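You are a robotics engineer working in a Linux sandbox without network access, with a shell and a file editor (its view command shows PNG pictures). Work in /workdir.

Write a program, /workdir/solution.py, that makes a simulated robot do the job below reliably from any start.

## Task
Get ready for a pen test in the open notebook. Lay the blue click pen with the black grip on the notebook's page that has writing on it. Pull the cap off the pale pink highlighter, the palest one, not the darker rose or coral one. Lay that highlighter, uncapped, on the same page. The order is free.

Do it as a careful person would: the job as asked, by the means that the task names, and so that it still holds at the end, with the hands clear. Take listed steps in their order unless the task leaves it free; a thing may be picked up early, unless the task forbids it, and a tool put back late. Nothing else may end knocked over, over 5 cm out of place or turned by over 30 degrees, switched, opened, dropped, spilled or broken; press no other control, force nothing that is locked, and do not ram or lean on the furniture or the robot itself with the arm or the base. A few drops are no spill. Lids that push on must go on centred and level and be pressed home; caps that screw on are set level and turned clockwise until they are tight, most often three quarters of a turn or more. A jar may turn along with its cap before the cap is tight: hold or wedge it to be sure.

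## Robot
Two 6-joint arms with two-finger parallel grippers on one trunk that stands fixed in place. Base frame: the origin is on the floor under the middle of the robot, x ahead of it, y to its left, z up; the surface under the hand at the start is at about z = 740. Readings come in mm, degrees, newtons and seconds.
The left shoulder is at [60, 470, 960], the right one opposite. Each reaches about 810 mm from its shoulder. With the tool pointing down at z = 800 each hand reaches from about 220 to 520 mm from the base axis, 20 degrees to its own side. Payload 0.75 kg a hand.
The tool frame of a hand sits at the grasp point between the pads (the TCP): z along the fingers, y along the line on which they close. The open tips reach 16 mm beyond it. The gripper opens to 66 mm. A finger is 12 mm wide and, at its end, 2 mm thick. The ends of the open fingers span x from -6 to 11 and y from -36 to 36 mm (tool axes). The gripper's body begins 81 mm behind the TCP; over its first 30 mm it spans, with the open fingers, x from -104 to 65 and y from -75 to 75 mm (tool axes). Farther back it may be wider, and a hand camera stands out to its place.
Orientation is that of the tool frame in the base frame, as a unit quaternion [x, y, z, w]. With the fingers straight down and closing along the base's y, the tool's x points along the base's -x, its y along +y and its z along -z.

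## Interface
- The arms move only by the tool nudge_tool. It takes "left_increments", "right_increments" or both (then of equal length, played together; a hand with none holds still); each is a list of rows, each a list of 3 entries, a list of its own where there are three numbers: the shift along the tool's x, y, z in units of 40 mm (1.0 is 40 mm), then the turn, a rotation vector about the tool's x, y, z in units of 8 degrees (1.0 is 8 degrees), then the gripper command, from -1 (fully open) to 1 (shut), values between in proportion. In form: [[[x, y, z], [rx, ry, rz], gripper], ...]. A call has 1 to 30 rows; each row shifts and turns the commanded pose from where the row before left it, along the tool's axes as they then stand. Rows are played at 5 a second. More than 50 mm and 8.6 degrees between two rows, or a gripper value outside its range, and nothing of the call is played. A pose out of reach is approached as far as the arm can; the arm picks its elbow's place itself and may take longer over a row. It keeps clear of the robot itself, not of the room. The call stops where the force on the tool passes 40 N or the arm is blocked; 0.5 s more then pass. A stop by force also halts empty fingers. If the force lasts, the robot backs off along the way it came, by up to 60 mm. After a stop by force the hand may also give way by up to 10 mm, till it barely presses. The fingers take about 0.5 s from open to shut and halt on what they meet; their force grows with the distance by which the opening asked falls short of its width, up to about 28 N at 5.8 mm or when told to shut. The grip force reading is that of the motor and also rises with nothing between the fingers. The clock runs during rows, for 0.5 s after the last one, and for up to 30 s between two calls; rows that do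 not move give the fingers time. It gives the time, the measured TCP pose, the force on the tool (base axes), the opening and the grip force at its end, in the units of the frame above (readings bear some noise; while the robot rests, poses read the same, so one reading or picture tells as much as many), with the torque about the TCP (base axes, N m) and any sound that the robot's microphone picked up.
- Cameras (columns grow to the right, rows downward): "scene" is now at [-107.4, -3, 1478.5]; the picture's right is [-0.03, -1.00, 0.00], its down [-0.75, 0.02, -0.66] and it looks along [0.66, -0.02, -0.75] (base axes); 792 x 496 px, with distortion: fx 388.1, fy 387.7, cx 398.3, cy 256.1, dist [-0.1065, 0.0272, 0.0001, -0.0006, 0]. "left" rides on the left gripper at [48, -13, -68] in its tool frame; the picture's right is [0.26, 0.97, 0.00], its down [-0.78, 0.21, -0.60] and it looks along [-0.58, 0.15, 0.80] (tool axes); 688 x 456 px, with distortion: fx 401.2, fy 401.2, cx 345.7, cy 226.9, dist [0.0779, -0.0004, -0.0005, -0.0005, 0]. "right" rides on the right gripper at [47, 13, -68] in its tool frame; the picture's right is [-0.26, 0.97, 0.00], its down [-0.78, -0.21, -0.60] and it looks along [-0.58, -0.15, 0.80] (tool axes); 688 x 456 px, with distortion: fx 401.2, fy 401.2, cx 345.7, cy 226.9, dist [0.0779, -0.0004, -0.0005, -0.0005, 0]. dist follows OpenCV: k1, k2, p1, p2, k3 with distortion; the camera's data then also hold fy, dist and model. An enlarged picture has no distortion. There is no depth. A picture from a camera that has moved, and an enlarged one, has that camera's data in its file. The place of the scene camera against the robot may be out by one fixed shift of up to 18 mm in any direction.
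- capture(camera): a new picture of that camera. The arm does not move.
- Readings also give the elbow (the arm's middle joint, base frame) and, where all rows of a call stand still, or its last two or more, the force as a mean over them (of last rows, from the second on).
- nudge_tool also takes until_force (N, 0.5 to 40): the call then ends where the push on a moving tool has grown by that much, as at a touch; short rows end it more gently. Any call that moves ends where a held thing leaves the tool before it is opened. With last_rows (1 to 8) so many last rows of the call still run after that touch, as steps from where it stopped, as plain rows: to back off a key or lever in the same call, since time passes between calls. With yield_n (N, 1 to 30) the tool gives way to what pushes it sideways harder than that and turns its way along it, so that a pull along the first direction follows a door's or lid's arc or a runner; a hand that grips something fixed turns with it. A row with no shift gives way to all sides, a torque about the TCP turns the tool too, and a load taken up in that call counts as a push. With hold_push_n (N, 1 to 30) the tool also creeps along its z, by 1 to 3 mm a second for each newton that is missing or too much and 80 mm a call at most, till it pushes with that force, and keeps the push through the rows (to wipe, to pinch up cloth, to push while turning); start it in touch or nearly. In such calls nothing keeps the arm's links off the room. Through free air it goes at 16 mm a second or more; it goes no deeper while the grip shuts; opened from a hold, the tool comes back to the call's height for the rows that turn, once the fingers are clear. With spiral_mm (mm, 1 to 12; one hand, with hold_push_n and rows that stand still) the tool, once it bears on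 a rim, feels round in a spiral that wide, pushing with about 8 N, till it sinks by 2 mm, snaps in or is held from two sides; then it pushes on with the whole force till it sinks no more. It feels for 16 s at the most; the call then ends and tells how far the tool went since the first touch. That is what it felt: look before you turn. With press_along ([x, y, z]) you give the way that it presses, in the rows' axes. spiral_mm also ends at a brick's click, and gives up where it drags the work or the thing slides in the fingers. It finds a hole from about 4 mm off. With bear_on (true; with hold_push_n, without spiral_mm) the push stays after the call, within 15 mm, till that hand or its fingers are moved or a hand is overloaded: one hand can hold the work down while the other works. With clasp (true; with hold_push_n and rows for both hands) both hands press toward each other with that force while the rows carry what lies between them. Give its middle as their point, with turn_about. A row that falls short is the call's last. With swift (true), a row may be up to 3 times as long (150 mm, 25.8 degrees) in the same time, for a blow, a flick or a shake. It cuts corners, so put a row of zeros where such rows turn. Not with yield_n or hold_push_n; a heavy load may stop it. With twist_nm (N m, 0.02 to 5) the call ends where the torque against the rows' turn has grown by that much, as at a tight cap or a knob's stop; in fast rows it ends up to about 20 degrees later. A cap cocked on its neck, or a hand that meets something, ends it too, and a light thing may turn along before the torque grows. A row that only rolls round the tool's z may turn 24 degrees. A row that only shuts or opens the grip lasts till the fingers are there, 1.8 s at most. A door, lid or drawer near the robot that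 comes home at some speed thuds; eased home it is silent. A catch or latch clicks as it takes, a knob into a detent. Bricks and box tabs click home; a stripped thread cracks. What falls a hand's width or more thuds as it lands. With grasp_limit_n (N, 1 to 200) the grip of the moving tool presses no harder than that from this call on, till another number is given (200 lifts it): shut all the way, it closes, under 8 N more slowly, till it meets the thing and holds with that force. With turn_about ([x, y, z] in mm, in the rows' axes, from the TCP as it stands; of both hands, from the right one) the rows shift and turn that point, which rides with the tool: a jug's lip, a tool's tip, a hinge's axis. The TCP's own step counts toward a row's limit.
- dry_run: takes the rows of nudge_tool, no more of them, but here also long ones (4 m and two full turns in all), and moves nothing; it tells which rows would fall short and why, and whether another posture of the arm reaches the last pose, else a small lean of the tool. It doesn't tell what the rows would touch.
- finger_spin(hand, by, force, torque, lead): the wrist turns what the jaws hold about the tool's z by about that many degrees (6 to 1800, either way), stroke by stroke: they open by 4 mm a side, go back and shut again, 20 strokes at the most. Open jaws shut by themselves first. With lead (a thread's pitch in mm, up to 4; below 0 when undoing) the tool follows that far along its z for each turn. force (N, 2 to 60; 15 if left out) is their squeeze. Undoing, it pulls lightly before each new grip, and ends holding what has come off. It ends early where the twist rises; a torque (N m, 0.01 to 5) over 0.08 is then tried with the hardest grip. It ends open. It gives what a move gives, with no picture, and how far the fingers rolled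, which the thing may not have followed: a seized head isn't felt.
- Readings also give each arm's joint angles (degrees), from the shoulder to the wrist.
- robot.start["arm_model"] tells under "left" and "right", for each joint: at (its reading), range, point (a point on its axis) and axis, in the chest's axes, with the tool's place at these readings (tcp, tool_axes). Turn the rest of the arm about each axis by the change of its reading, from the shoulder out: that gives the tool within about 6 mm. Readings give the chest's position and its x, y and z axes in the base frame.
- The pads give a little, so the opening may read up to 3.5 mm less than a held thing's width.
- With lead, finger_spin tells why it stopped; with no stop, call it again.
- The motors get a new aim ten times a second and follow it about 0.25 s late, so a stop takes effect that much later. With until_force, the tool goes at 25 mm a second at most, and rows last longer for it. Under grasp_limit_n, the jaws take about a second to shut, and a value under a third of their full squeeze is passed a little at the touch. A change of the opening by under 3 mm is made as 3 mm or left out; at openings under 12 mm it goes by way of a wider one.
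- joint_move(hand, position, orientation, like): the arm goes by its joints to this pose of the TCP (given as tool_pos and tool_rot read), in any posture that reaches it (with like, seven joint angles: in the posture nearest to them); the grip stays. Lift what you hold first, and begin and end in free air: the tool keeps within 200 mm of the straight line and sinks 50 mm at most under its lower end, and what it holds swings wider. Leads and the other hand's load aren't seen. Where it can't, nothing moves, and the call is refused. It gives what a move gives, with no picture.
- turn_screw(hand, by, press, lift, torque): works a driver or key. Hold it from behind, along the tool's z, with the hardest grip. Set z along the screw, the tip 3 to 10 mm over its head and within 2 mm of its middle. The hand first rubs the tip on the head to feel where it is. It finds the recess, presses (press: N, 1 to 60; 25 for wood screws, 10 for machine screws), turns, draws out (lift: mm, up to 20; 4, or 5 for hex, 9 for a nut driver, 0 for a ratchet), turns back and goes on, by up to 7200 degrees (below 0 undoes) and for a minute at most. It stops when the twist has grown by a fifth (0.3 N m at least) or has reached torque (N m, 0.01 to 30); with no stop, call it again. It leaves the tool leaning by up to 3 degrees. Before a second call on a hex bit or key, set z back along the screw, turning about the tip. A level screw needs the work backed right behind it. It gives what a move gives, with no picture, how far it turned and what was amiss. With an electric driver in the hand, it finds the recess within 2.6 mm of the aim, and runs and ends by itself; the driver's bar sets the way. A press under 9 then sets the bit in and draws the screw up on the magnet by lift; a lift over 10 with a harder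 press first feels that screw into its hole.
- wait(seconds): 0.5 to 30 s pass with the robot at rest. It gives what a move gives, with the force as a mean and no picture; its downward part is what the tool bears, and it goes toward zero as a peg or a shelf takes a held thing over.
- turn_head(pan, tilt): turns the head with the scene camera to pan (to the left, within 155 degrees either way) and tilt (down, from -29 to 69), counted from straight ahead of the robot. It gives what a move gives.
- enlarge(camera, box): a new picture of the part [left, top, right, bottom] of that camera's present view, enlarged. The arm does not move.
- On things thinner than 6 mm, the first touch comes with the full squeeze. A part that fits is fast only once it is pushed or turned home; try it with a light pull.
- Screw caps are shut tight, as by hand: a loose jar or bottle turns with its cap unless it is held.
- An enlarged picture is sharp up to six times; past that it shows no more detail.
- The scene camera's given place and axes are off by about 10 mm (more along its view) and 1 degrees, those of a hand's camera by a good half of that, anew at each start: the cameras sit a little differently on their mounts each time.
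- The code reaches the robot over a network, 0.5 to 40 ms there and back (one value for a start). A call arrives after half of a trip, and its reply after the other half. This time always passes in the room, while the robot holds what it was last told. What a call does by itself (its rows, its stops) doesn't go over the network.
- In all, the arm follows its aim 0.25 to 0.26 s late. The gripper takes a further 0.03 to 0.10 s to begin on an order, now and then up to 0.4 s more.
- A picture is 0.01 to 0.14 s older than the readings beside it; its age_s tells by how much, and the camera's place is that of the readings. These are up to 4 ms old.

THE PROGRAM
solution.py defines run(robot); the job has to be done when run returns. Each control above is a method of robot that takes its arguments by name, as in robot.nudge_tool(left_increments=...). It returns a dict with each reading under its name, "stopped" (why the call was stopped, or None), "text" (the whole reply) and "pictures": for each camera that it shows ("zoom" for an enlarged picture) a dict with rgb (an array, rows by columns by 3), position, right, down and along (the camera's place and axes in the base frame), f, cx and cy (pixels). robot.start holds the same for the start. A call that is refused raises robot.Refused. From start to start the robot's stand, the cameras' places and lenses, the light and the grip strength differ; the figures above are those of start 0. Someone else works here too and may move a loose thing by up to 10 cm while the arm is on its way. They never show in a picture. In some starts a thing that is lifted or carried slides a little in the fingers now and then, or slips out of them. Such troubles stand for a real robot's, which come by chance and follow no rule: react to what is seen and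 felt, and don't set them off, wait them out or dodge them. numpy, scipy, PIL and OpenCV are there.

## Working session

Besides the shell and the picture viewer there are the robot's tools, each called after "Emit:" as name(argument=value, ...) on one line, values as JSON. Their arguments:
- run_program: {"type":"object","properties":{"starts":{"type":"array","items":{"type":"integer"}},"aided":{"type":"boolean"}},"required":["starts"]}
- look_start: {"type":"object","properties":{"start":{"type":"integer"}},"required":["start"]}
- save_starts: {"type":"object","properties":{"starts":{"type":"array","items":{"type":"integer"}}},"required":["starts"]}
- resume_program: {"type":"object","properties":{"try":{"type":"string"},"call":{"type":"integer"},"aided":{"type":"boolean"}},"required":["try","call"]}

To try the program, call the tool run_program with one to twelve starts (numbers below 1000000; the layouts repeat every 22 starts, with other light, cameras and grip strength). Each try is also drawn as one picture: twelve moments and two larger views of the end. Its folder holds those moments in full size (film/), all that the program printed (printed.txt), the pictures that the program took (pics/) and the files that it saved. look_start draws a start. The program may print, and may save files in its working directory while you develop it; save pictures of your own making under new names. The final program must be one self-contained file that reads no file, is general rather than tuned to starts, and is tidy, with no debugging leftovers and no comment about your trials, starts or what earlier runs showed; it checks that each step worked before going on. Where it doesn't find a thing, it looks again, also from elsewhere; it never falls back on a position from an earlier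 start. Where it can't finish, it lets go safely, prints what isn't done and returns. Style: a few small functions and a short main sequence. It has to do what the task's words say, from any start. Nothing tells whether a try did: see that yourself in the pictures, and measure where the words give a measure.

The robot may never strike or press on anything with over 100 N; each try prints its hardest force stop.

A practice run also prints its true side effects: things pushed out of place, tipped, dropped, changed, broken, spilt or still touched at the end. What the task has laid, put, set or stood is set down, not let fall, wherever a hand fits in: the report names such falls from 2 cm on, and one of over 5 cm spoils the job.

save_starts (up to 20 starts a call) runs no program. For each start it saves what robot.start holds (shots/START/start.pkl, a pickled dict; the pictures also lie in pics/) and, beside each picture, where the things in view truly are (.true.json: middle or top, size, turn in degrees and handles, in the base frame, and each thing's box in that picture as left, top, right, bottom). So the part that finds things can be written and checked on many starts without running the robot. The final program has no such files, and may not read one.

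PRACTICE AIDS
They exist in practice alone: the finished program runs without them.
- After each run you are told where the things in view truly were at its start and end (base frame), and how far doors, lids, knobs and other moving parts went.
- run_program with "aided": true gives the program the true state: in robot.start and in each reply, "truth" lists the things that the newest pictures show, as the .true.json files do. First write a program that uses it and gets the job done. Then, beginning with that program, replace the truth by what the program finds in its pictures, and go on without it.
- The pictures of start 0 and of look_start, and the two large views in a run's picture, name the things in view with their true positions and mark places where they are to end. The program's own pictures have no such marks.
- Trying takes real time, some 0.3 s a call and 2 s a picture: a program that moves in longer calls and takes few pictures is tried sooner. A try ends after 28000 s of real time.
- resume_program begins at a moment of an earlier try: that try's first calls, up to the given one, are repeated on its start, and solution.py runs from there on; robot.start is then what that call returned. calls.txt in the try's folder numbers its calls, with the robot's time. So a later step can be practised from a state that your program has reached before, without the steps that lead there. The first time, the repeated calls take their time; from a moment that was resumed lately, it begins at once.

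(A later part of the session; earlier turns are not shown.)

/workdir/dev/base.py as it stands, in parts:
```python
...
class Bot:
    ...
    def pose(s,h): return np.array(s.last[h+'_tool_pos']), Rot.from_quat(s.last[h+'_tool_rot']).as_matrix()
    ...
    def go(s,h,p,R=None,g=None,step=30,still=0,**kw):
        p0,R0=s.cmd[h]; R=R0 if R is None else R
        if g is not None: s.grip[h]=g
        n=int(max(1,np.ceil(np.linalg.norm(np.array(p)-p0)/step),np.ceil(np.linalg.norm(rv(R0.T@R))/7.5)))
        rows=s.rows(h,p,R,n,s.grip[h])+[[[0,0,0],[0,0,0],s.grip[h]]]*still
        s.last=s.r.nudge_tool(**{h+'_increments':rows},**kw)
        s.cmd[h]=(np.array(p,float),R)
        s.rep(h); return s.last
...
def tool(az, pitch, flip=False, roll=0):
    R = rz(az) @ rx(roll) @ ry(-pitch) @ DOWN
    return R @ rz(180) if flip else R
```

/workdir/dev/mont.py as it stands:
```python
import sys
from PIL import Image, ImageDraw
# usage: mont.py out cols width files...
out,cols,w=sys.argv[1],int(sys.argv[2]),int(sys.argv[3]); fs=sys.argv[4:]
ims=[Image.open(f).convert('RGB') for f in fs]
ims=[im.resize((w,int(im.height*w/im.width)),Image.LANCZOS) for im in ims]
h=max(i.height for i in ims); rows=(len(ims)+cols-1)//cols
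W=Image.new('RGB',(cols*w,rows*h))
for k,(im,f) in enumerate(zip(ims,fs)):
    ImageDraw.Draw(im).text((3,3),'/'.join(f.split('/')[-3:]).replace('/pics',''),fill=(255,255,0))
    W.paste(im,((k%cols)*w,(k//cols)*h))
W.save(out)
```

View /workdir/pics/a.png

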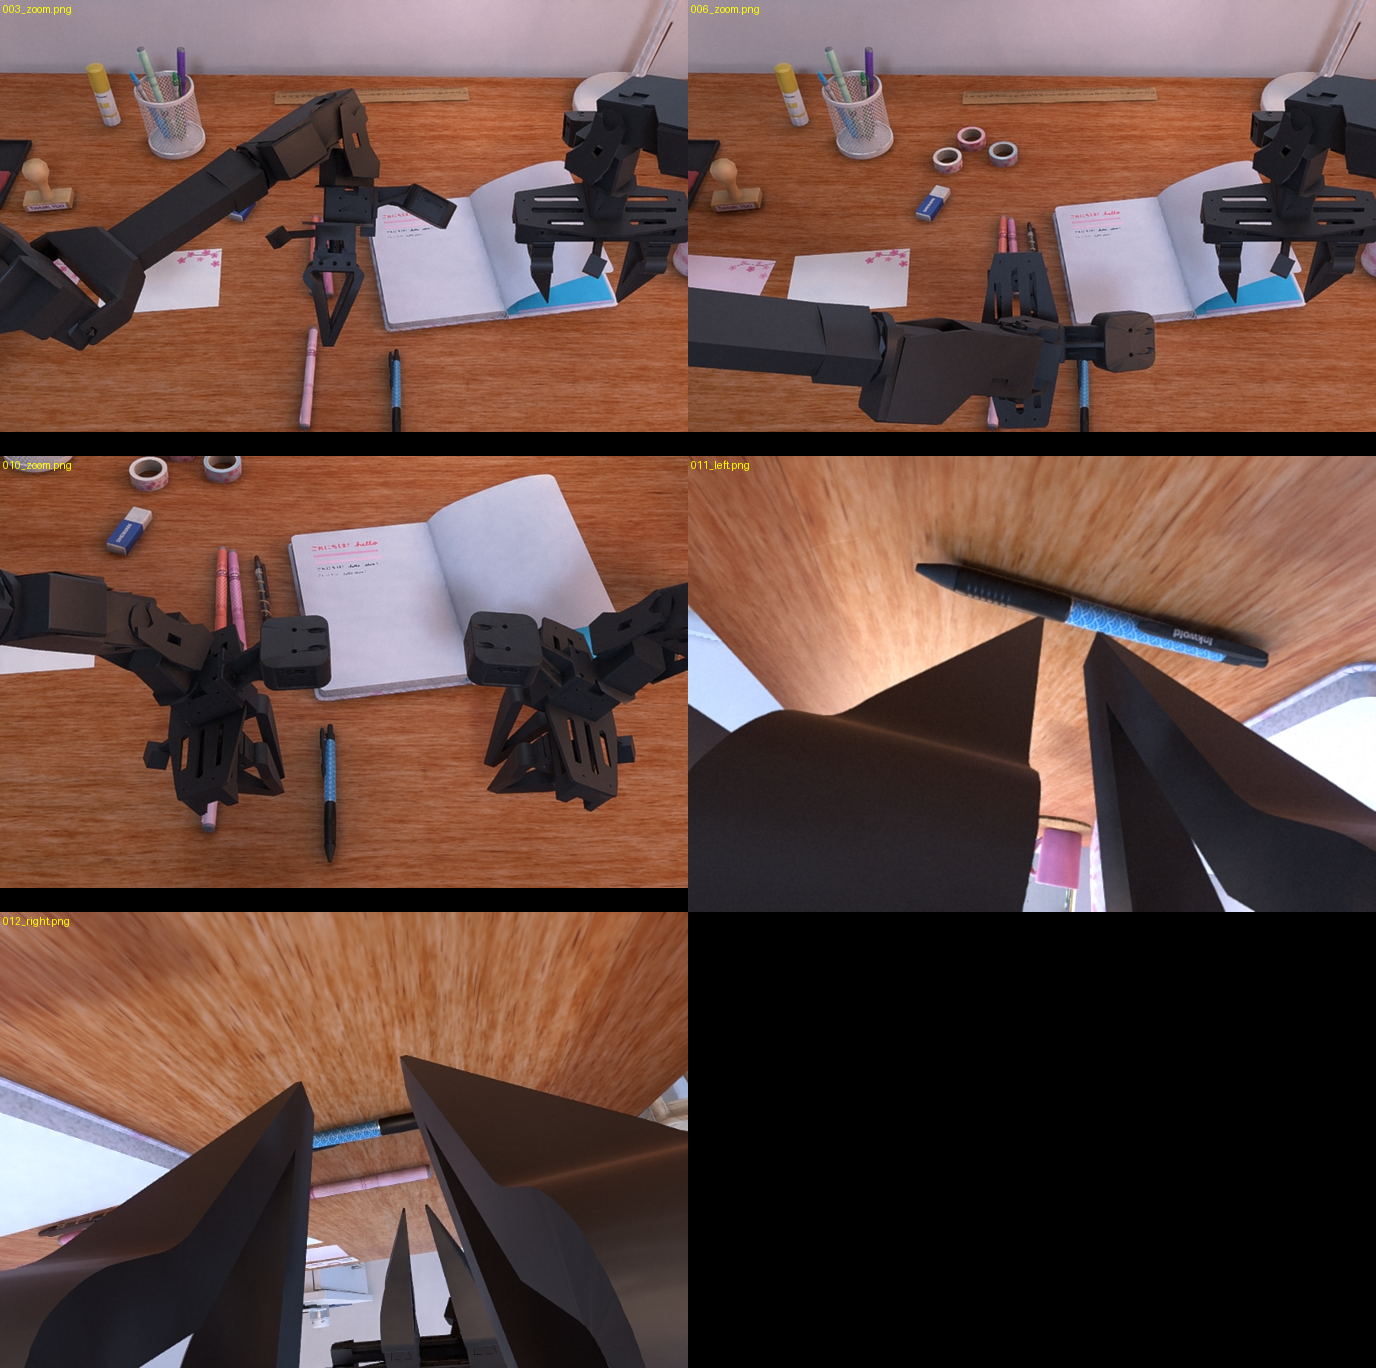

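```bash
cd /workdir; cat > dev/base2.py <<'E'
LOG=[]
class Bot2(Bot):
    def rep(s,h):
        Bot.rep(s,h)
        LOG.append(dict(h=h,cmd=s.cmd[h],r={k:v for k,v in s.last.items() if k not in('pictures','truth')}))
        pickle.dump((s.r.start['arm_model'],LOG),open('log.pkl','wb'))
    def reach(s,h,p,R=None,g=None,n=2,**kw):
        s.go(h,p,R,g,**kw)
        for i in range(n):
            e=np.array(p)-s.pose(h)[0]
            if np.linalg.norm(e)<2: break
            s.go(h,s.cmd[h][0]+e)
    def by(s,h,d,**kw): return s.go(h,s.cmd[h][0]+np.array(d,float),**kw)
    def snap(s,h,tag=''):
        r=s.r.capture(camera=h)
        T={t['name']:t for t in r.get('truth',[])}
        print('SNAP',h,tag,[(n,T[n]['centre'],T[n]['yaw'],T[n]['tilt']) for n in ('blue wave pen','pale pink highlighter','pale pink highlighter cap') if n in T])
        return T
def G(w): return 1-w/33
E
cat dev/base.py dev/base2.py > solution.py; cat >> solution.py <<'E'
def run(robot):
    b=Bot2(robot)
    T={t['name']:t for t in robot.start['truth']}
    pen=np.array(T['blue wave pen']['centre']); cap=np.array(T['pale pink highlighter cap']['centre']); page=np.array(T["notebook's left page"]['top'])
    R=tool(0,30); tip=R@np.array([0,0,12.])
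    b.reach('right',pen-tip+[0,0,60],R); b.snap('right','h60')
    b.reach('right',pen-tip+[0,0,30],R,g=G(40)); b.snap('right','h30')
    for i in range(14):
        b.by('right',[0,0,-4])
        if i in(4,8,13): b.snap('right',i)
        if b.last['right_contact_force'][2]>11: break
    b.snap('right','touch')
    b.by('right',[0,0,0],g=1,still=4); b.snap('right','shut')
    for i in range(8): b.by('right',[0,0,8])
    b.snap('right','lifted')
    R=tool(9,30); tip=R@np.array([0,0,12.])
    b.reach('right',page+[14,24,40]-tip,R); b.snap('right','over')
    b.by('right',[0,0,-10])
    b.by('right',[0,0,-60],step=5,until_force=4); print(b.last['text']); b.snap('right','down')
    b.by('right',[0,0,0],still=2)
    b.by('right',[0,0,0],g=G(20),still=2);b.snap('right','open')
    b.by('right',[0,0,0],g=G(36),still=2)
    b.by('right',[0,0,60],step=10);b.snap('right','up')
    b.go('right',[350,-250,880])
    robot.enlarge(camera='scene',box=[280,180,520,340])
E
```

```text
(no output)
```

Emit:
run_program(starts=[0], aided=true)

```text
start 0: the program ran to its end; ended at 33 s after 41 calls; force stops 1, the hardest at 45 N; side effects: none; picture: runs/005_start0/film.png
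truly, at the start (base frame, mm): blue wave pen middle [365.0, 1.0, 745.0], turned -90.0 degrees; notebook's left page top [554.0, -50.0, 753.0], turned -81.0 degrees; pale pink highlighter middle [408.0, 100.0, 745.0], turned -90.0 degrees; pale pink highlighter cap middle [351.0, 100.0, 745.0], turned -90.0 degrees; blue wave pen clip middle [409.0, 6.0, 747.0], turned to -0.0 degrees (shut 0.0, open 12.0); blue wave pen button middle [434.0, 0.0, 744.0], slid to -0.0 (shut 0.0, open 5.0); raised right page middle [605.0, -177.0, 786.0], its own corners [[493.0, -133.0, 753.0], [514.0, -258.0, 802.0], [716.0, -227.0, 802.0], [698.0, -101.0, 753.0]], 96% lying open; red felt pen cap middle [577.0, -386.0, 861.0], turned 78.0 degrees; notebook cover middle [606.0, -193.0, 742.0], turned to 180.0 degrees (shut 0.0, open 180.0); brown felt pen cap middle [588.0, -377.0, 861.0], turned -12.0 degrees; coral felt pen cap middle [545.0, 105.0, 746.0], turned -87.0 degrees; white postcard middle [550.0, 300.0, 740.0], turned -84.0 degrees; rose highlighter cap middle [541.0, 86.0, 746.0], turned -83.0 degrees; blossom notebook middle [584.0, -46.0, 747.0], turned -81.0 degrees; pink gel pen button middle [559.0, -422.0, 872.0], slid to -0.0 (shut 0.0, open 5.0); lilac propelling pencil clip middle [556.0, -424.0, 847.0], turned to -0.0 degrees (shut 0.0, open 12.0)
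truly, at the end (base frame, mm): blue wave pen middle [565.0, -21.0, 758.0], turned -82.0 degrees; notebook's left page top [554.0, -50.0, 753.0], turned -81.0 degrees; pale pink highlighter middle [408.0, 100.0, 745.0], turned -90.0 degrees; pale pink highlighter cap middle [351.0, 100.0, 745.0], turned -90.0 degrees; pink gel pen button middle [559.0, -422.0, 872.0], slid to -0.0 (shut 0.0, open 5.0); lilac propelling pencil button middle [560.0, -431.0, 874.0], slid to -0.0 (shut 0.0, open 5.0); lilac propelling pencil clip middle [556.0, -424.0, 847.0], turned to -0.0 degrees (shut 0.0, open 12.0); coral felt pen cap middle [545.0, 105.0, 746.0], turned -87.0 degrees; white postcard middle [550.0, 300.0, 740.0], turned -84.0 degrees; blue felt pen cap middle [568.0, -436.0, 861.0], turned 79.0 degrees; rose highlighter cap middle [541.0, 86.0, 746.0], turned -83.0 degrees; pink gel pen middle [565.0, -411.0, 805.0], turned -115.0 degrees; raised right page middle [605.0, -177.0, 786.0], its own corners [[493.0, -133.0, 753.0], [514.0, -258.0, 802.0], [716.0, -227.0, 802.0], [698.0, -101.0, 753.0]], 96% lying open; grey felt pen cap middle [568.0, -450.0, 861.0], turned 167.0 degrees; brown gel pen tip middle [521.0, 54.0, 746.0], slid to -0.0 (shut 0.0, open 4.0); lilac propelling pencil middle [564.0, -423.0, 805.0], turned -122.0 degrees
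truly, parts that move: blue wave pen clip turns from 0 (shut) to 12 (open) degrees: -0 at the start, -0 to -0 on the way, -0 at the end; blue wave pen button slides from 0 (shut) to 5 (open) mm: -0 at the start, -0 to -0 on the way, -0 at the end; notebook cover turns from 0 (shut) to 180 (open) degrees: 180 at the start, 180 to 180 on the way, 180 at the end; pink gel pen button slides from 0 (shut) to 5 (open) mm: -0 at the start, -0 to -0 on the way, -0 at the end; lilac propelling pencil clip turns from 0 (shut) to 12 (open) degrees: -0 at the start, -0 to -0 on the way, -0 at the end; brown gel pen tip slides from 0 (shut) to 4 (open) mm: -0 at the start, -0 to -0 on the way, -0 at the end; brown gel pen clip turns from 0 (shut) to 12 (open) degrees: -0 at the start, -0 to -0 on the way, -0 at the end; brown gel pen button slides from 0 (shut) to 5 (open) mm: -0 at the start, -0 to -0 on the way, -0 at the end
.2 gf 28.3 stop None pics []
t=23.2 right cmd [563.4 -25.7 715.6] pos [563.2 -25.2 780.1] err [-0.2  0.5 64.5] rot [ 0.1 -0.1 -0.2] F [5.7, 7.4, -3.4] w 9.2 gf 27.8 stop stopped in row 4 (right hand): the force on the tool changed by as much as was asked; the commanded pose now lies on the row's line, as far along as the tool got pics []
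time: 23.2
left_tool_pos: [358.9, 215.3, 958.6]
left_tool_rot: [0.002, 1.0, 0.005, -0.003]
left_contact_force: [1.7, -1.0, 0.0]
left_torque: [-0.07, 0.08, 0.01]
left_grip_width: 66.0
left_grip_force: 0.0
left_joint angles: [40.6, 9.5, 0.0, 97.5, -0.3, 73.7, 40.4]
left_elbow: [142.0, 400.0, 1246.1]
right_tool_pos: [563.2, -25.2, 780.1]
right_tool_rot: [-0.074, 0.963, 0.021, 0.259]
right_contact_force: [5.7, 7.4, -3.4]
right_torque: [0.2, -0.26, 0.13]
right_grip_width: 9.2
right_grip_force: 27.8
right_joint angles: [46.7, 66.3, 0.0, 37.8, -22.4, 53.5, 47.7]
right_elbow: [264.9, -252.7, 1026.0]
right joints allow a turn about the tool's z of: [120.0, -220.0]
chest position: [-0.0, 0.2, 960.0]
chest axes: [[1.0, 0.0, 0.0], [0.0, 1.0, 0.0], [0.0, 0.0, 1.0]]
head pan, tilt: [-1.7, 49.0]
stops so far: 1, the hardest at 45 N
stopped in row 4 (right hand): the force on the tool changed by as much as was asked; the commanded pose now lies on the row's line, as far along as the tool got
SNAP right down [('blue wave pen', [567.0, -22.0, 766.0], -81.0, 89), ('pale pink highlighter', [408.0, 100.0, 745.0], -90.0, 90)]
t=24.4 right cmd [563.4 -25.7 715.6] pos [562.1 -27.3 779.4] err [-1.3 -1.6 63.8] rot [-0.4  0.2 -0.3] F [-6.9, -8.6, -3.0] w 9.2 gf 28.4 stop None pics []
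t=26.3 right cmd [563.4 -25.7 715.6] pos [562.5 -27.3 781.5] err [-0.9 -1.6 65.9] rot [-0.5  0.3 -0.7] F [-19.1, -20.7, 2.0] w 20.1 gf 0.0 stop None pics []
SNAP right open [('blue wave pen', [565.0, -21.0, 758.0], -82.0, 89), ('pale pink highlighter', [408.0, 100.0, 745.0], -90.0, 90)]
t=28.1 right cmd [563.4 -25.7 715.6] pos [562.2 -27.5 781.3] err [-1.2 -1.8 65.7] rot [-0.6  0.4 -0.6] F [3.7, 4.1, 0.3] w 36.0 gf 0.0 stop None pics []
t=29.8 right cmd [563.4 -25.7 775.6] pos [560.9 -28.7 823.2] err [-2.5 -3.  47.6] rot [-1.6  1.1 -0.2] F [2.6, 1.8, -8.4] w 36.0 gf 0.1 stop None pics []
SNAP right up [('blue wave pen', [565.0, -21.0, 758.0], -82.0, 89), ('pale pink highlighter', [408.0, 100.0, 745.0], -90.0, 90)]
t=32.6 right cmd [ 350. -250.  880.] pos [ 351.1 -247.1  951. ] err [ 1.1  2.9 71. ] rot [ 0.2 -0.5 -0.3] F [10.4, 8.5, -2.8] w 36.0 gf 0.0 stop None pics []
```

```bash
cd /workdir; grep -E '^t=|^SNAP' runs/005_start0/printed.txt | sed 's/ pics \[\]//; s/stop None//' | cut -c1-210 | head -36; cd runs/005_start0/pics; ls *.png | tr '\n' ' '; python3 /workdir/dev/mont.py /workdir/pics/a.png 3 560 $(ls *right.png | tail -n +2) 
```

```text
t=2.2 right cmd [359.    1.  815.4] pos [358.5  -0.3 817.7] err [-0.5 -1.3  2.3] rot [ 0.1 -0.1 -0.1] F [-7.0, -17.9, 1.7] w 66.0 gf 0.2 
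t=2.9 right cmd [359.5   2.3 813.1] pos [359.8   2.1 815.3] err [ 0.3 -0.2  2.2] rot [ 0.  -0.3 -0.1] F [-6.5, -18.3, 3.9] w 66.0 gf 0.0 
SNAP right h60 [('blue wave pen', [365.0, 1.0, 745.0], -90.0, 89), ('pale pink highlighter', [408.0, 100.0, 745.0], -90.0, 90), ('pale pink highlighter cap', [351.0, 100.0, 745.0], -90.0, 90)]
t=4.2 right cmd [359.    1.  785.4] pos [360.4   3.9 791.4] err [1.4 2.9 6. ] rot [ 0.5 -0.4 -0.1] F [0.6, 2.1, 5.3] w 39.9 gf 0.0 
t=4.9 right cmd [357.6  -1.9 779.4] pos [359.9   1.9 786.7] err [2.3 3.8 7.3] rot [ 0.6 -0.5 -0.1] F [0.7, 5.2, 4.0] w 39.9 gf 0.1 
SNAP right h30 [('blue wave pen', [365.0, 1.0, 745.0], -90.0, 89), ('pale pink highlighter', [408.0, 100.0, 745.0], -90.0, 90), ('pale pink highlighter cap', [351.0, 100.0, 745.0], -90.0, 90)]
t=5.7 right cmd [357.6  -1.9 775.4] pos [359.9   1.1 783.1] err [2.3 3.  7.7] rot [ 0.6 -0.5 -0.1] F [0.7, 4.9, 4.6] w 39.9 gf 0.0 
t=6.4 right cmd [357.6  -1.9 771.4] pos [359.5   1.  778.8] err [1.9 2.9 7.4] rot [ 0.6 -0.5 -0.1] F [1.1, 4.5, 5.6] w 39.9 gf 0.1 
t=7.2 right cmd [357.6  -1.9 767.4] pos [358.9  -0.9 772.4] err [1.3 1.  5. ] rot [ 0.1 -0.3 -0.1] F [-5.4, -9.9, 5.3] w 39.9 gf 0.1 
t=7.9 right cmd [357.6  -1.9 763.4] pos [359.2  -1.7 769.2] err [1.6 0.2 5.8] rot [-0.1 -0.4 -0.3] F [-2.5, -7.0, 5.0] w 39.9 gf 0.0 
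t=8.6 right cmd [357.6  -1.9 759.4] pos [359.5  -1.9 765. ] err [1.9 0.  5.6] rot [ 0.1 -0.4 -0.2] F [-4.2, -5.9, 5.5] w 39.9 gf 0.1 
SNAP right 4 [('blue wave pen', [365.0, 1.0, 745.0], -90.0, 89), ('pale pink highlighter', [408.0, 100.0, 745.0], -90.0, 90), ('pale pink highlighter cap', [351.0, 100.0, 745.0], -90.0, 90)]
t=9.4 right cmd [357.6  -1.9 755.4] pos [359.5  -1.2 761.9] err [1.9 0.7 6.5] rot [ 0.1 -0.5 -0.1] F [-2.1, -2.8, 5.0] w 39.9 gf 0.1 
t=10.1 right cmd [357.6  -1.9 751.4] pos [359.6  -1.5 758.4] err [2.  0.4 7. ] rot [ 0.2 -0.5 -0.2] F [-2.8, -2.6, 6.9] w 40.3 gf 0.3 
t=10.9 right cmd [357.6  -1.9 747.4] pos [359.6  -1.2 758.3] err [ 2.   0.7 10.9] rot [ 0.1 -0.7 -0.1] F [-9.0, -16.0, 13.5] w 40.6 gf 2.0 
SNAP right touch [('blue wave pen', [365.0, 1.0, 745.0], -90.0, 89), ('pale pink highlighter', [408.0, 100.0, 745.0], -90.0, 90), ('pale pink highlighter cap', [351.0, 100.0, 745.0], -90.0, 90)]
t=12.0 right cmd [357.6  -1.9 747.4] pos [360.3  -0.9 758.5] err [ 2.7  1.  11.1] rot [ 0.2 -0.7  0.1] F [1.4, 3.0, -0.2] w 21.1 gf 0.0 stop stopped in row 1 (right hand): the force on the tool passed its limit
SNAP right shut [('blue wave pen', [365.0, 2.0, 745.0], -90.0, 89), ('pale pink highlighter', [408.0, 100.0, 745.0], -90.0, 90), ('pale pink highlighter cap', [351.0, 100.0, 745.0], -90.0, 90)]
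t=13.3 right cmd [357.6  -1.9 755.4] pos [360.1  -2.9 758.3] err [ 2.5 -1.   2.9] rot [-0.4 -0.5  0.2] F [5.5, 12.2, -0.1] w 9.2 gf 28.5 
t=14.0 right cmd [357.6  -1.9 763.4] pos [358.3  -5.3 760.7] err [ 0.7 -3.4 -2.7] rot [-1.1 -0.1 -0. ] F [6.4, 15.9, -9.3] w 9.2 gf 28.6 
t=14.7 right cmd [357.6  -1.9 771.4] pos [358.6  -4.6 769.3] err [ 1.  -2.7 -2.1] rot [-1.  -0.1  0.1] F [7.4, 16.3, -9.7] w 9.2 gf 28.2 
t=15.5 right cmd [357.6  -1.9 779.4] pos [358.7  -4.6 777.7] err [ 1.1 -2.7 -1.7] rot [-1.  -0.3  0.1] F [7.2, 18.0, -9.2] w 9.2 gf 28.0 
t=16.2 right cmd [357.6  -1.9 787.4] pos [358.6  -4.9 784.9] err [ 1.  -3.  -2.5] rot [-1.  -0.3  0.1] F [8.0, 16.8, -9.0] w 9.2 gf 28.0 
t=16.9 right cmd [357.6  -1.9 795.4] pos [358.3  -5.4 792.5] err [ 0.7 -3.5 -2.9] rot [-1.1 -0.1 -0. ] F [6.1, 13.4, -8.6] w 9.2 gf 28.3 
t=17.7 right cmd [357.6  -1.9 803.4] pos [357.8  -6.4 799. ] err [ 0.2 -4.5 -4.4] rot [-1.5  0.1 -0.1] F [1.8, 4.0, -8.8] w 9.2 gf 27.6 
t=18.4 right cmd [357.6  -1.9 811.4] pos [357.8  -6.3 807.1] err [ 0.2 -4.4 -4.3] rot [-1.3 -0.   0.1] F [3.9, 7.2, -7.7] w 9.2 gf 27.7 
SNAP right lifted [('blue wave pen', [362.0, -3.0, 794.0], -90.0, 89), ('pale pink highlighter', [408.0, 100.0, 745.0], -90.0, 90), ('pale pink highlighter cap', [351.0, 100.0, 745.0], -90.0, 90)]
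t=20.4 right cmd [562.1 -26.9 803.4] pos [560.7 -28.2 821.2] err [-1.4 -1.3 17.8] rot [ 0.4 -0.5 -0.1] F [-20.1, -23.0, 1.4] w 9.2 gf 27.9 
t=21.1 right cmd [563.4 -25.7 785.6] pos [561.7 -26.6 802.2] err [-1.7 -0.9 16.6] rot [-0.  0.  0.] F [-20.8, -21.5, 4.0] w 9.2 gf 28.3 
SNAP right over [('blue wave pen', [565.0, -24.0, 788.0], -81.0, 89), ('pale pink highlighter', [408.0, 100.0, 745.0], -90.0, 90)]
t=21.9 right cmd [563.4 -25.7 775.6] pos [563.  -25.4 792.3] err [-0.4  0.3 16.7] rot [ 0.1 -0.1 -0.1] F [-20.0, -21.8, 3.9] w 9.2 gf 28.3 
t=23.2 right cmd [563.4 -25.7 715.6] pos [563.2 -25.2 780.1] err [-0.2  0.5 64.5] rot [ 0.1 -0.1 -0.2] F [5.7, 7.4, -3.4] w 9.2 gf 27.8 stop stopped in row 4 (right hand): the force on the tool changed by as mu
SNAP right down [('blue wave pen', [567.0, -22.0, 766.0], -81.0, 89), ('pale pink highlighter', [408.0, 100.0, 745.0], -90.0, 90)]
t=24.4 right cmd [563.4 -25.7 715.6] pos [562.1 -27.3 779.4] err [-1.3 -1.6 63.8] rot [-0.4  0.2 -0.3] F [-6.9, -8.6, -3.0] w 9.2 gf 28.4 
t=26.3 right cmd [563.4 -25.7 715.6] pos [562.5 -27.3 781.5] err [-0.9 -1.6 65.9] rot [-0.5  0.3 -0.7] F [-19.1, -20.7, 2.0] w 20.1 gf 0.0 
SNAP right open [('blue wave pen', [565.0, -21.0, 758.0], -82.0, 89), ('pale pink highlighter', [408.0, 100.0, 745.0], -90.0, 90)]
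000_left.png 000_right.png 000_scene.png 003_right.png 006_right.png 013_right.png 018_right.png 020_right.png 030_right.png 033_right.png 037_right.png 040_right.png 044_right.png 046_zoom.png 
```

View /workdir/pics/a.png

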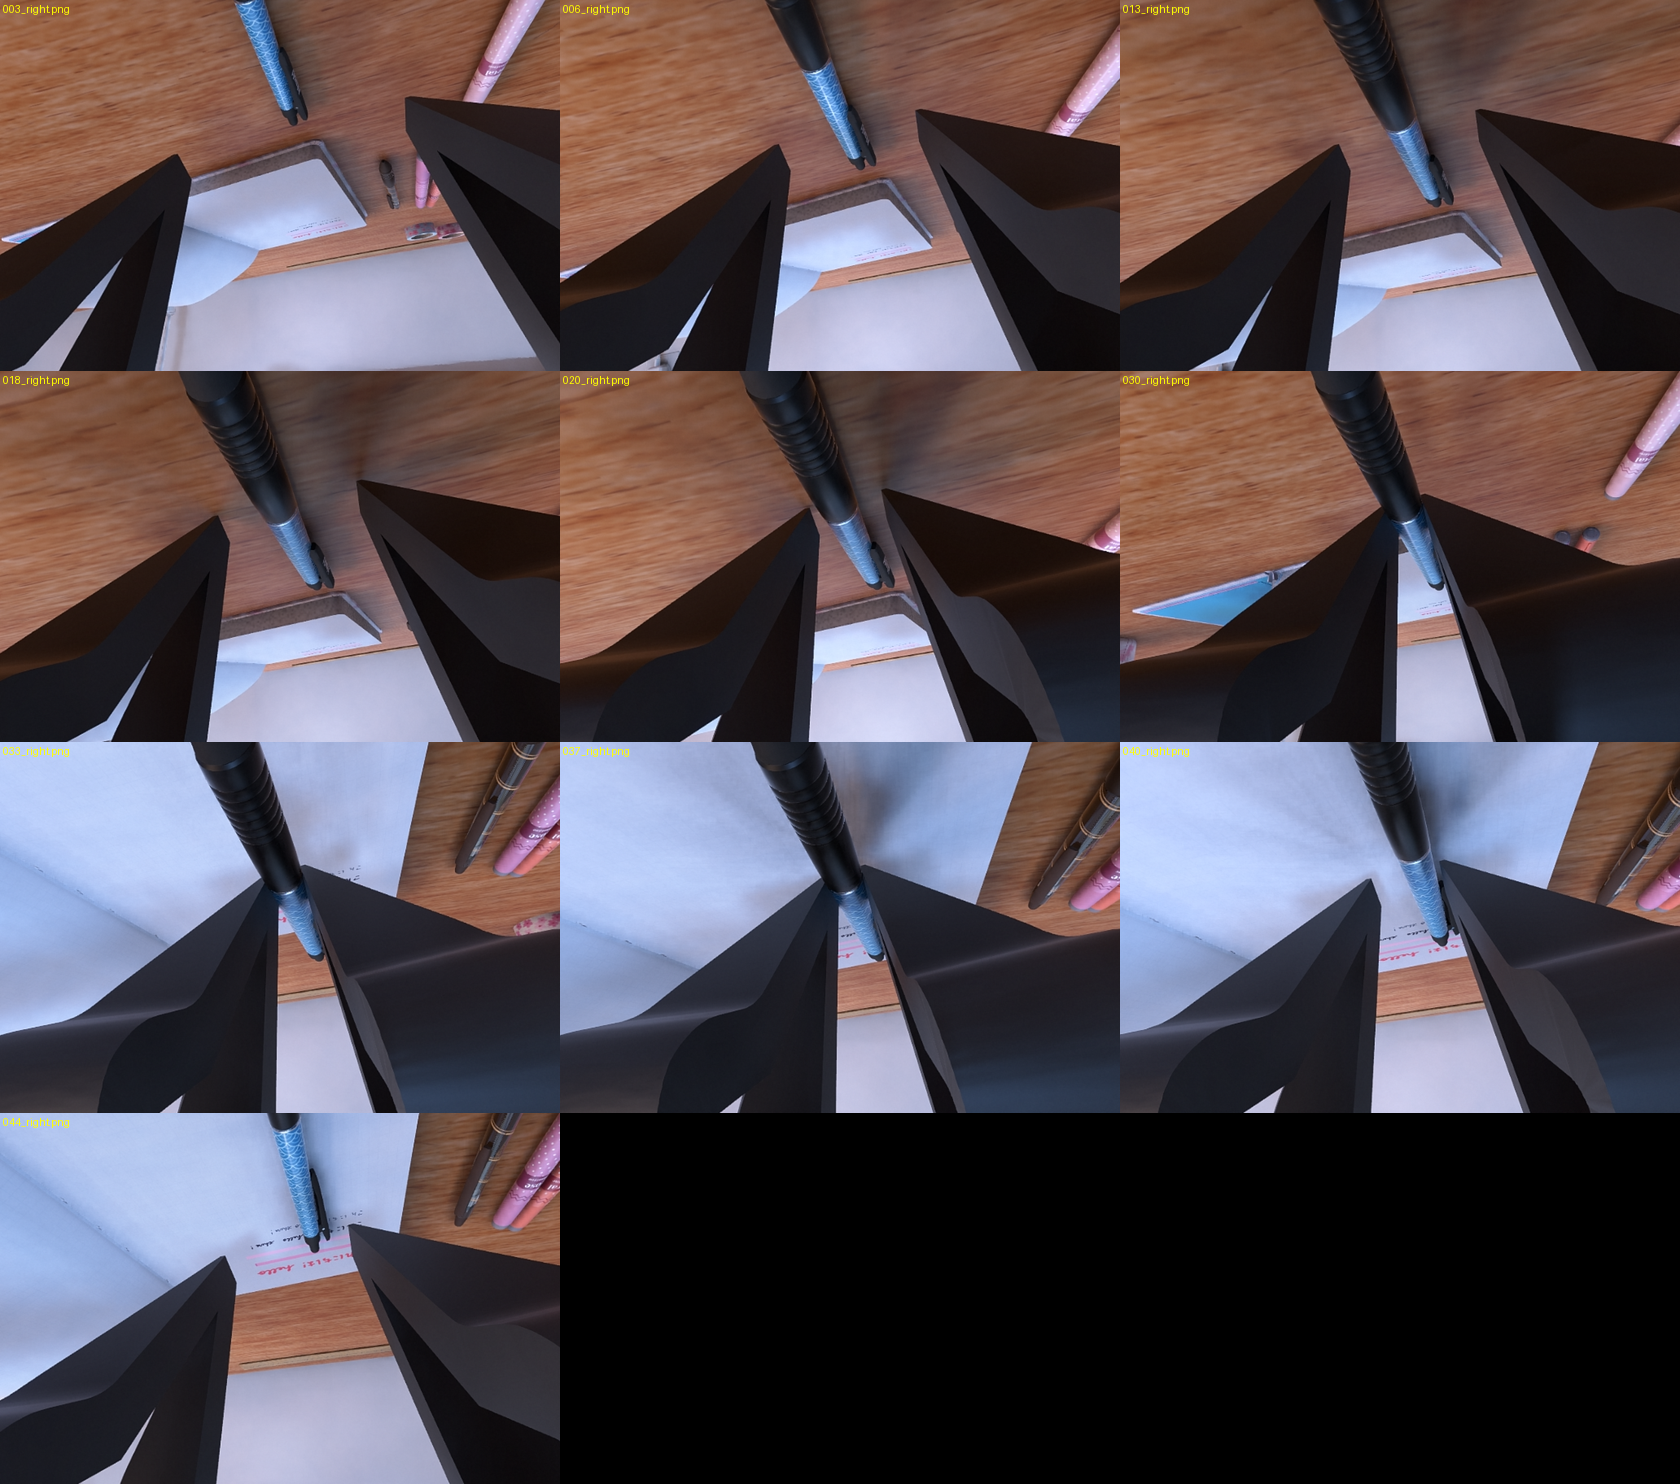

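```bash
cd /workdir; cat > dev/kin.py <<'E'
import numpy as np
from scipy.spatial.transform import Rotation as Rot
J6=[0,1,3,4,5,6]
class Kin:
    def __init__(s,m,chest=(0,0,960)):
        s.at=np.array(m['at'])[J6]; s.pt=np.array(m['point'])[J6]+chest; ax=np.array(m['axis'])[J6]; s.ax=ax/np.linalg.norm(ax,axis=1)[:,None]
        s.tcp=np.array(m['tcp'])+chest; s.R=Rot.from_matrix(np.array(m['tool_axes']).T).as_matrix(); s.rng=np.array(m['range'])[J6]
    def fk(s,q):
        R=np.eye(3); t=np.zeros(3); A=[];P=[]
        for a,p,d in zip(s.ax,s.pt,np.radians(q-s.at)):
            A.append(R@a); P.append(R@p+t)
            M=Rot.from_rotvec(a*d).as_matrix()
            t=t+R@(p-M@p); R=R@M
        x=R@s.tcp+t; A=np.array(A)
        return x,R@s.R,np.vstack([np.cross(A,x-np.array(P)).T,A.T])
    def ik(s,p,R,q):
        q=np.array(q,float)
        for i in range(30):
            x,Rc,J=s.fk(q)
            e=np.r_[p-x,Rot.from_matrix(R@Rc.T).as_rotvec()]
            q+=np.clip(np.degrees(np.linalg.solve(J,e)),-10,10)
            if np.abs(e).max()<1e-5: break
        return q
E
cat > dev/an1.py <<'E'
import sys,pickle; sys.path.insert(0,'dev')
from kin import *
np.set_printoptions(precision=2,suppress=True,linewidth=200)
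am,L=pickle.load(open(sys.argv[1],'rb'))
for e in L[:int(sys.argv[2])]:
    h=e['h']; k=Kin(am[h]); r=e['r']; q=np.array(r[h+'_joint angles'])[J6]
    p=np.array(r[h+'_tool_pos']); R=Rot.from_quat(r[h+'_tool_rot']).as_matrix()
    x,Rc,J=k.fk(q); qc=k.ik(*e['cmd'],q); qr=k.ik(p,R,q)
    tau=J.T@np.r_[np.array(r[h+'_contact_force'])/1000,r[h+'_torque']]
    print(r['time'],h[0],'fk',np.round(x-p,1),'lag',qc-qr,'tau',tau)
E
ls runs/005_start0; python3 dev/an1.py runs/005_start0/log.pkl 26
```

```text
calls.txt
film
film.png
log.pkl
pics
printed.txt
solution.py
2.2 r fk [-0.1  0.1 -0.5] lag [-0.02  0.54 -0.59  0.18  0.12 -0.29] tau [-1.87  1.5   5.34  0.69  3.25  0.02]
2.9 r fk [ 0.1 -0.2 -0.4] lag [-0.05  0.23 -0.07  0.27 -0.17 -0.24] tau [-2.3   0.41  4.78  0.54  3.37  0.05]
4.2 r fk [ 0.1 -0.1  0.1] lag [-0.04  0.33  0.55  0.06 -0.34 -0.01] tau [ 0.14 -2.98 -1.97 -0.4  -0.07  0.03]
4.9 r fk [-0.1 -0.1  0.1] lag [-0.01  0.35  0.76  0.07 -0.4   0.09] tau [ 1.03 -2.75 -2.54 -0.33 -0.66  0.01]
5.7 r fk [-0.5 -0.1 -0.3] lag [ 0.03  0.53  0.49  0.12 -0.3   0.05] tau [ 0.93 -3.03 -2.61 -0.35 -0.59  0.01]
6.4 r fk [-0.  -0.  -0.4] lag [-0.01  0.55  0.38  0.16 -0.26 -0.05] tau [ 0.59 -3.58 -2.85 -0.46 -0.51  0.05]
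7.2 r fk [0.1 0.5 0.4] lag [ 0.02  0.39  0.24  0.02 -0.42  0.16] tau [-0.54 -0.73  2.42  0.44  2.07  0.08]
7.9 r fk [-0.1  0.4  0.1] lag [ 0.01  0.46  0.24  0.12 -0.73  0.07] tau [-1.17 -1.    1.47  0.07  1.8   0.05]
8.6 r fk [-0.6  0.1 -0.2] lag [ 0.07  0.52  0.08  0.17 -0.51  0.  ] tau [-0.06 -1.27  1.26  0.24  1.62  0.04]
9.4 r fk [0.7 0.1 0.5] lag [ 0.03  0.6   0.08  0.28 -0.46  0.01] tau [-0.1  -1.74  0.1  -0.    0.96  0.04]
10.1 r fk [ 0.4 -0.2  0.4] lag [ 0.04  0.69  0.01  0.27 -0.49 -0.07] tau [ 0.22 -2.68 -0.32 -0.    1.01  0.07]
10.9 r fk [ 0.1  0.1 -0. ] lag [-0.04  1.14 -0.13  0.42 -0.77  0.01] tau [-0.85 -3.24  3.08  0.36  3.7  -0.  ]
12.0 r fk [ 0.5 -0.4 -0.1] lag [ 0.04  1.15 -0.1   0.41 -0.61  0.19] tau [ 0.31 -0.66 -1.2  -0.22 -0.69 -0.01]
13.3 r fk [ 0.1 -0.1 -0.3] lag [ 0.11  0.21  0.05  0.51 -0.4   0.3 ] tau [ 1.31 -3.01 -5.03 -0.83 -2.83 -0.  ]
14.0 r fk [ 0.3 -0.1  0.1] lag [ 0.04 -0.35  0.05  0.31 -0.68  0.18] tau [ 2.02  1.35 -3.71 -0.29 -3.6  -0.06]
14.7 r fk [ 0.3 -0.5 -0.4] lag [ 0.06 -0.33  0.13  0.26 -0.61  0.36] tau [ 1.65  1.54 -3.79 -0.34 -3.68 -0.03]
15.5 r fk [ 0.4 -0.1 -0.2] lag [ 0.03 -0.28  0.08  0.46 -0.62  0.2 ] tau [ 2.22  1.16 -4.34 -0.28 -4.01  0.01]
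16.2 r fk [ 0.4 -0.2  0.1] lag [ 0.03 -0.31 -0.04  0.54 -0.49  0.09] tau [ 1.49  1.33 -4.04 -0.4  -3.77  0.  ]
16.9 r fk [ 0.5 -0.   0.4] lag [ 0.04 -0.33 -0.05  0.37 -0.61  0.12] tau [ 1.37  1.92 -2.75 -0.19 -3.07 -0.02]
17.7 r fk [ 0.3 -0.3 -0.3] lag [ 0.04 -0.53  0.09  0.15 -0.98  0.46] tau [ 0.54  3.71  0.73  0.41 -1.22  0.02]
18.4 r fk [ 0.4 -0.2 -0.3] lag [ 0.04 -0.38 -0.23  0.36 -0.59  0.31] tau [ 0.54  2.62 -0.74  0.03 -1.83 -0.02]
20.4 r fk [ 0.5 -0.3  0.3] lag [-0.07  2.78 -2.28  0.27  0.07 -0.31] tau [-2.55  3.    6.3   0.07  5.2  -0.02]
21.1 r fk [ 0.3 -0.  -0.1] lag [-0.07  2.26 -1.28 -0.21 -0.95  0.39] tau [-1.72  2.45  6.04  0.31  5.59  0.03]
21.9 r fk [-0.  -0.  -0.5] lag [-0.06  1.83 -0.46 -0.29 -1.18  0.43] tau [-2.23  2.71  6.02  0.25  5.52  0.08]
23.2 r fk [ 0.  -0.1 -0.1] lag [-0.07  8.13 -3.88 -1.2  -3.85  1.77] tau [ 1.32  0.28 -1.35  0.12 -1.85 -0.03]
24.4 r fk [ 0.4  0.1 -0. ] lag [-0.07  8.21 -4.03 -1.1  -4.45  1.82] tau [-1.18  3.63  3.46  0.34  1.88  0.09]
```

```bash
cd /workdir; cat > dev/an2.py <<'E'
import pickle,numpy as np,cv2
from scipy.spatial.transform import Rotation as Rot
np.set_printoptions(precision=2,suppress=True,linewidth=200)
tiles=[]
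for s in range(0,40,3):
    d=pickle.load(open(f'shots/{s}/start.pkl','rb'))
    o=[]
    for h in('left','right'):
        c=d['pictures'][h]; p=np.array(d[h+'_tool_pos']); R=Rot.from_quat(d[h+'_tool_rot']).as_matrix()
        o+=[R.T@(c['position']-p),R.T@c['along'],c['f']]
    sc=d['pictures']['scene']
    print(s,*o,c['rgb'].shape,sc['rgb'].shape,sc['f'],sc['position'],c.get('model'),sc.get('model'))
E
python3 dev/an2.py
```

```text
0 [ 47.31 -12.06 -67.12] [-0.58  0.15  0.8 ] 401.2 [ 46.85  12.52 -67.46] [-0.58 -0.15  0.8 ] 401.2 (456, 688, 3) (496, 792, 3) 388.1 [-107.4   -3.  1478.5] radial radial
3 [ 47.21 -11.96 -67.12] [-0.58  0.15  0.8 ] 401.2 [ 46.51  12.95 -67.54] [-0.58 -0.15  0.8 ] 401.2 (456, 688, 3) (496, 792, 3) 394.7 [-104.6    5.6 1482.4] radial radial
6 [ 47.28 -11.72 -67.45] [-0.58  0.15  0.8 ] 401.2 [ 45.94  12.36 -66.44] [-0.58 -0.15  0.8 ] 401.2 (456, 688, 3) (496, 792, 3) 438.3 [-114.2  -17.4 1472.2] radial radial
9 [ 47.11 -11.79 -66.97] [-0.58  0.15  0.8 ] 401.2 [ 46.62  12.68 -67.33] [-0.58 -0.16  0.8 ] 401.2 (456, 688, 3) (496, 792, 3) 434.7 [-113.7  -16.7 1472.7] radial radial
12 [ 47.09 -11.75 -67.44] [-0.58  0.15  0.8 ] 401.2 [ 46.71  12.85 -67.33] [-0.58 -0.15  0.8 ] 401.2 (456, 688, 3) (496, 792, 3) 427.4 [-128.5  -26.8 1460.7] radial radial
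15 [ 46.85 -11.88 -67.28] [-0.58  0.15  0.8 ] 401.2 [ 46.78  12.75 -67.42] [-0.58 -0.15  0.8 ] 401.2 (456, 688, 3) (496, 792, 3) 421.9 [-131.2  -27.  1458.5] radial radial
18 [ 46.99 -11.85 -67.34] [-0.58  0.15  0.8 ] 401.2 [ 46.51  12.62 -67.46] [-0.58 -0.15  0.8 ] 401.2 (456, 688, 3) (496, 792, 3) 424.2 [-114.   -13.9 1471.7] radial radial
21 [ 47.29 -11.79 -67.31] [-0.58  0.15  0.8 ] 401.2 [ 46.78  12.62 -67.47] [-0.58 -0.15  0.8 ] 401.2 (456, 688, 3) (496, 792, 3) 391.1 [-121.5  -11.2 1463.7] radial radial
24 [ 46.85 -11.99 -66.98] [-0.58  0.15  0.8 ] 401.2 [ 46.71  12.42 -67.55] [-0.57 -0.15  0.8 ] 401.2 (456, 688, 3) (496, 792, 3) 406.8 [-136.7   30.6 1455.5] radial radial
27 [ 46.88 -12.05 -67.42] [-0.58  0.15  0.8 ] 401.2 [ 46.91  12.58 -67.28] [-0.58 -0.15  0.8 ] 401.2 (456, 688, 3) (496, 792, 3) 343.0 [-124.5   28.8 1464.7] radial radial
30 [ 47.11 -11.96 -67.12] [-0.57  0.15  0.8 ] 401.2 [ 47.04  12.69 -67.68] [-0.57 -0.15  0.8 ] 401.2 (456, 688, 3) (496, 792, 3) 371.1 [-127.1  -14.8 1459.2] radial radial
33 [ 47.21 -11.82 -67.36] [-0.58  0.15  0.8 ] 401.2 [ 46.74  12.63 -67.36] [-0.58 -0.15  0.8 ] 401.2 (456, 688, 3) (496, 792, 3) 370.5 [-117.6  -27.5 1471.2] radial radial
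36 [ 47.21 -11.86 -67.24] [-0.58  0.15  0.8 ] 401.2 [ 47.14  12.62 -67.65] [-0.58 -0.15  0.8 ] 401.2 (456, 688, 3) (496, 792, 3) 398.8 [-130.1   28.8 1460. ] radial radial
39 [ 46.92 -12.05 -67.52] [-0.58  0.15  0.8 ] 401.2 [ 46.91  12.82 -67.36] [-0.58 -0.15  0.8 ] 401.2 (456, 688, 3) (496, 792, 3) 454.3 [-114.3  -19.1 1472.4] radial radial
```

```bash
cd /workdir; cat > dev/an3.py <<'E'
import pickle,numpy as np,cv2
from scipy.spatial.transform import Rotation as Rot
tiles=[]
def proj(c,P):
    d=np.atleast_2d(P)-c['position']; M=np.array([c['right'],c['down'],c['along']])
    K=np.array([[c['f'],0,c['cx']],[0,c.get('fy',c['f']),c['cy']],[0,0,1]])
    return cv2.projectPoints(d@M.T,np.zeros(3),np.zeros(3),K,np.array(c.get('dist',np.zeros(5))))[0][:,0]
for s in [1,2,5,6,9,13,17,20]:
    d=pickle.load(open(f'shots/{s}/start.pkl','rb'))
    for h in('left','right'):
        c=d['pictures'][h]; p=np.array(d[h+'_tool_pos']); R=Rot.from_quat(d[h+'_tool_rot']).as_matrix()
        im=c['rgb'][:,:,::-1].copy()
        for P in ([0,33,16],[0,-33,16],[0,33,0],[0,-33,0]):
            u=proj(c,p+R@P)[0]; cv2.circle(im,tuple(int(v) for v in u),3,(0,255,0),-1)
        tiles.append(cv2.resize(im[60:300,140:600],None,fx=0.9,fy=0.9))
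W=np.vstack([np.hstack(tiles[i:i+4]) for i in range(0,16,4)]); cv2.imwrite('pics/a.png',W)
E
python3 dev/an3.py
```

```text
(no output)
```

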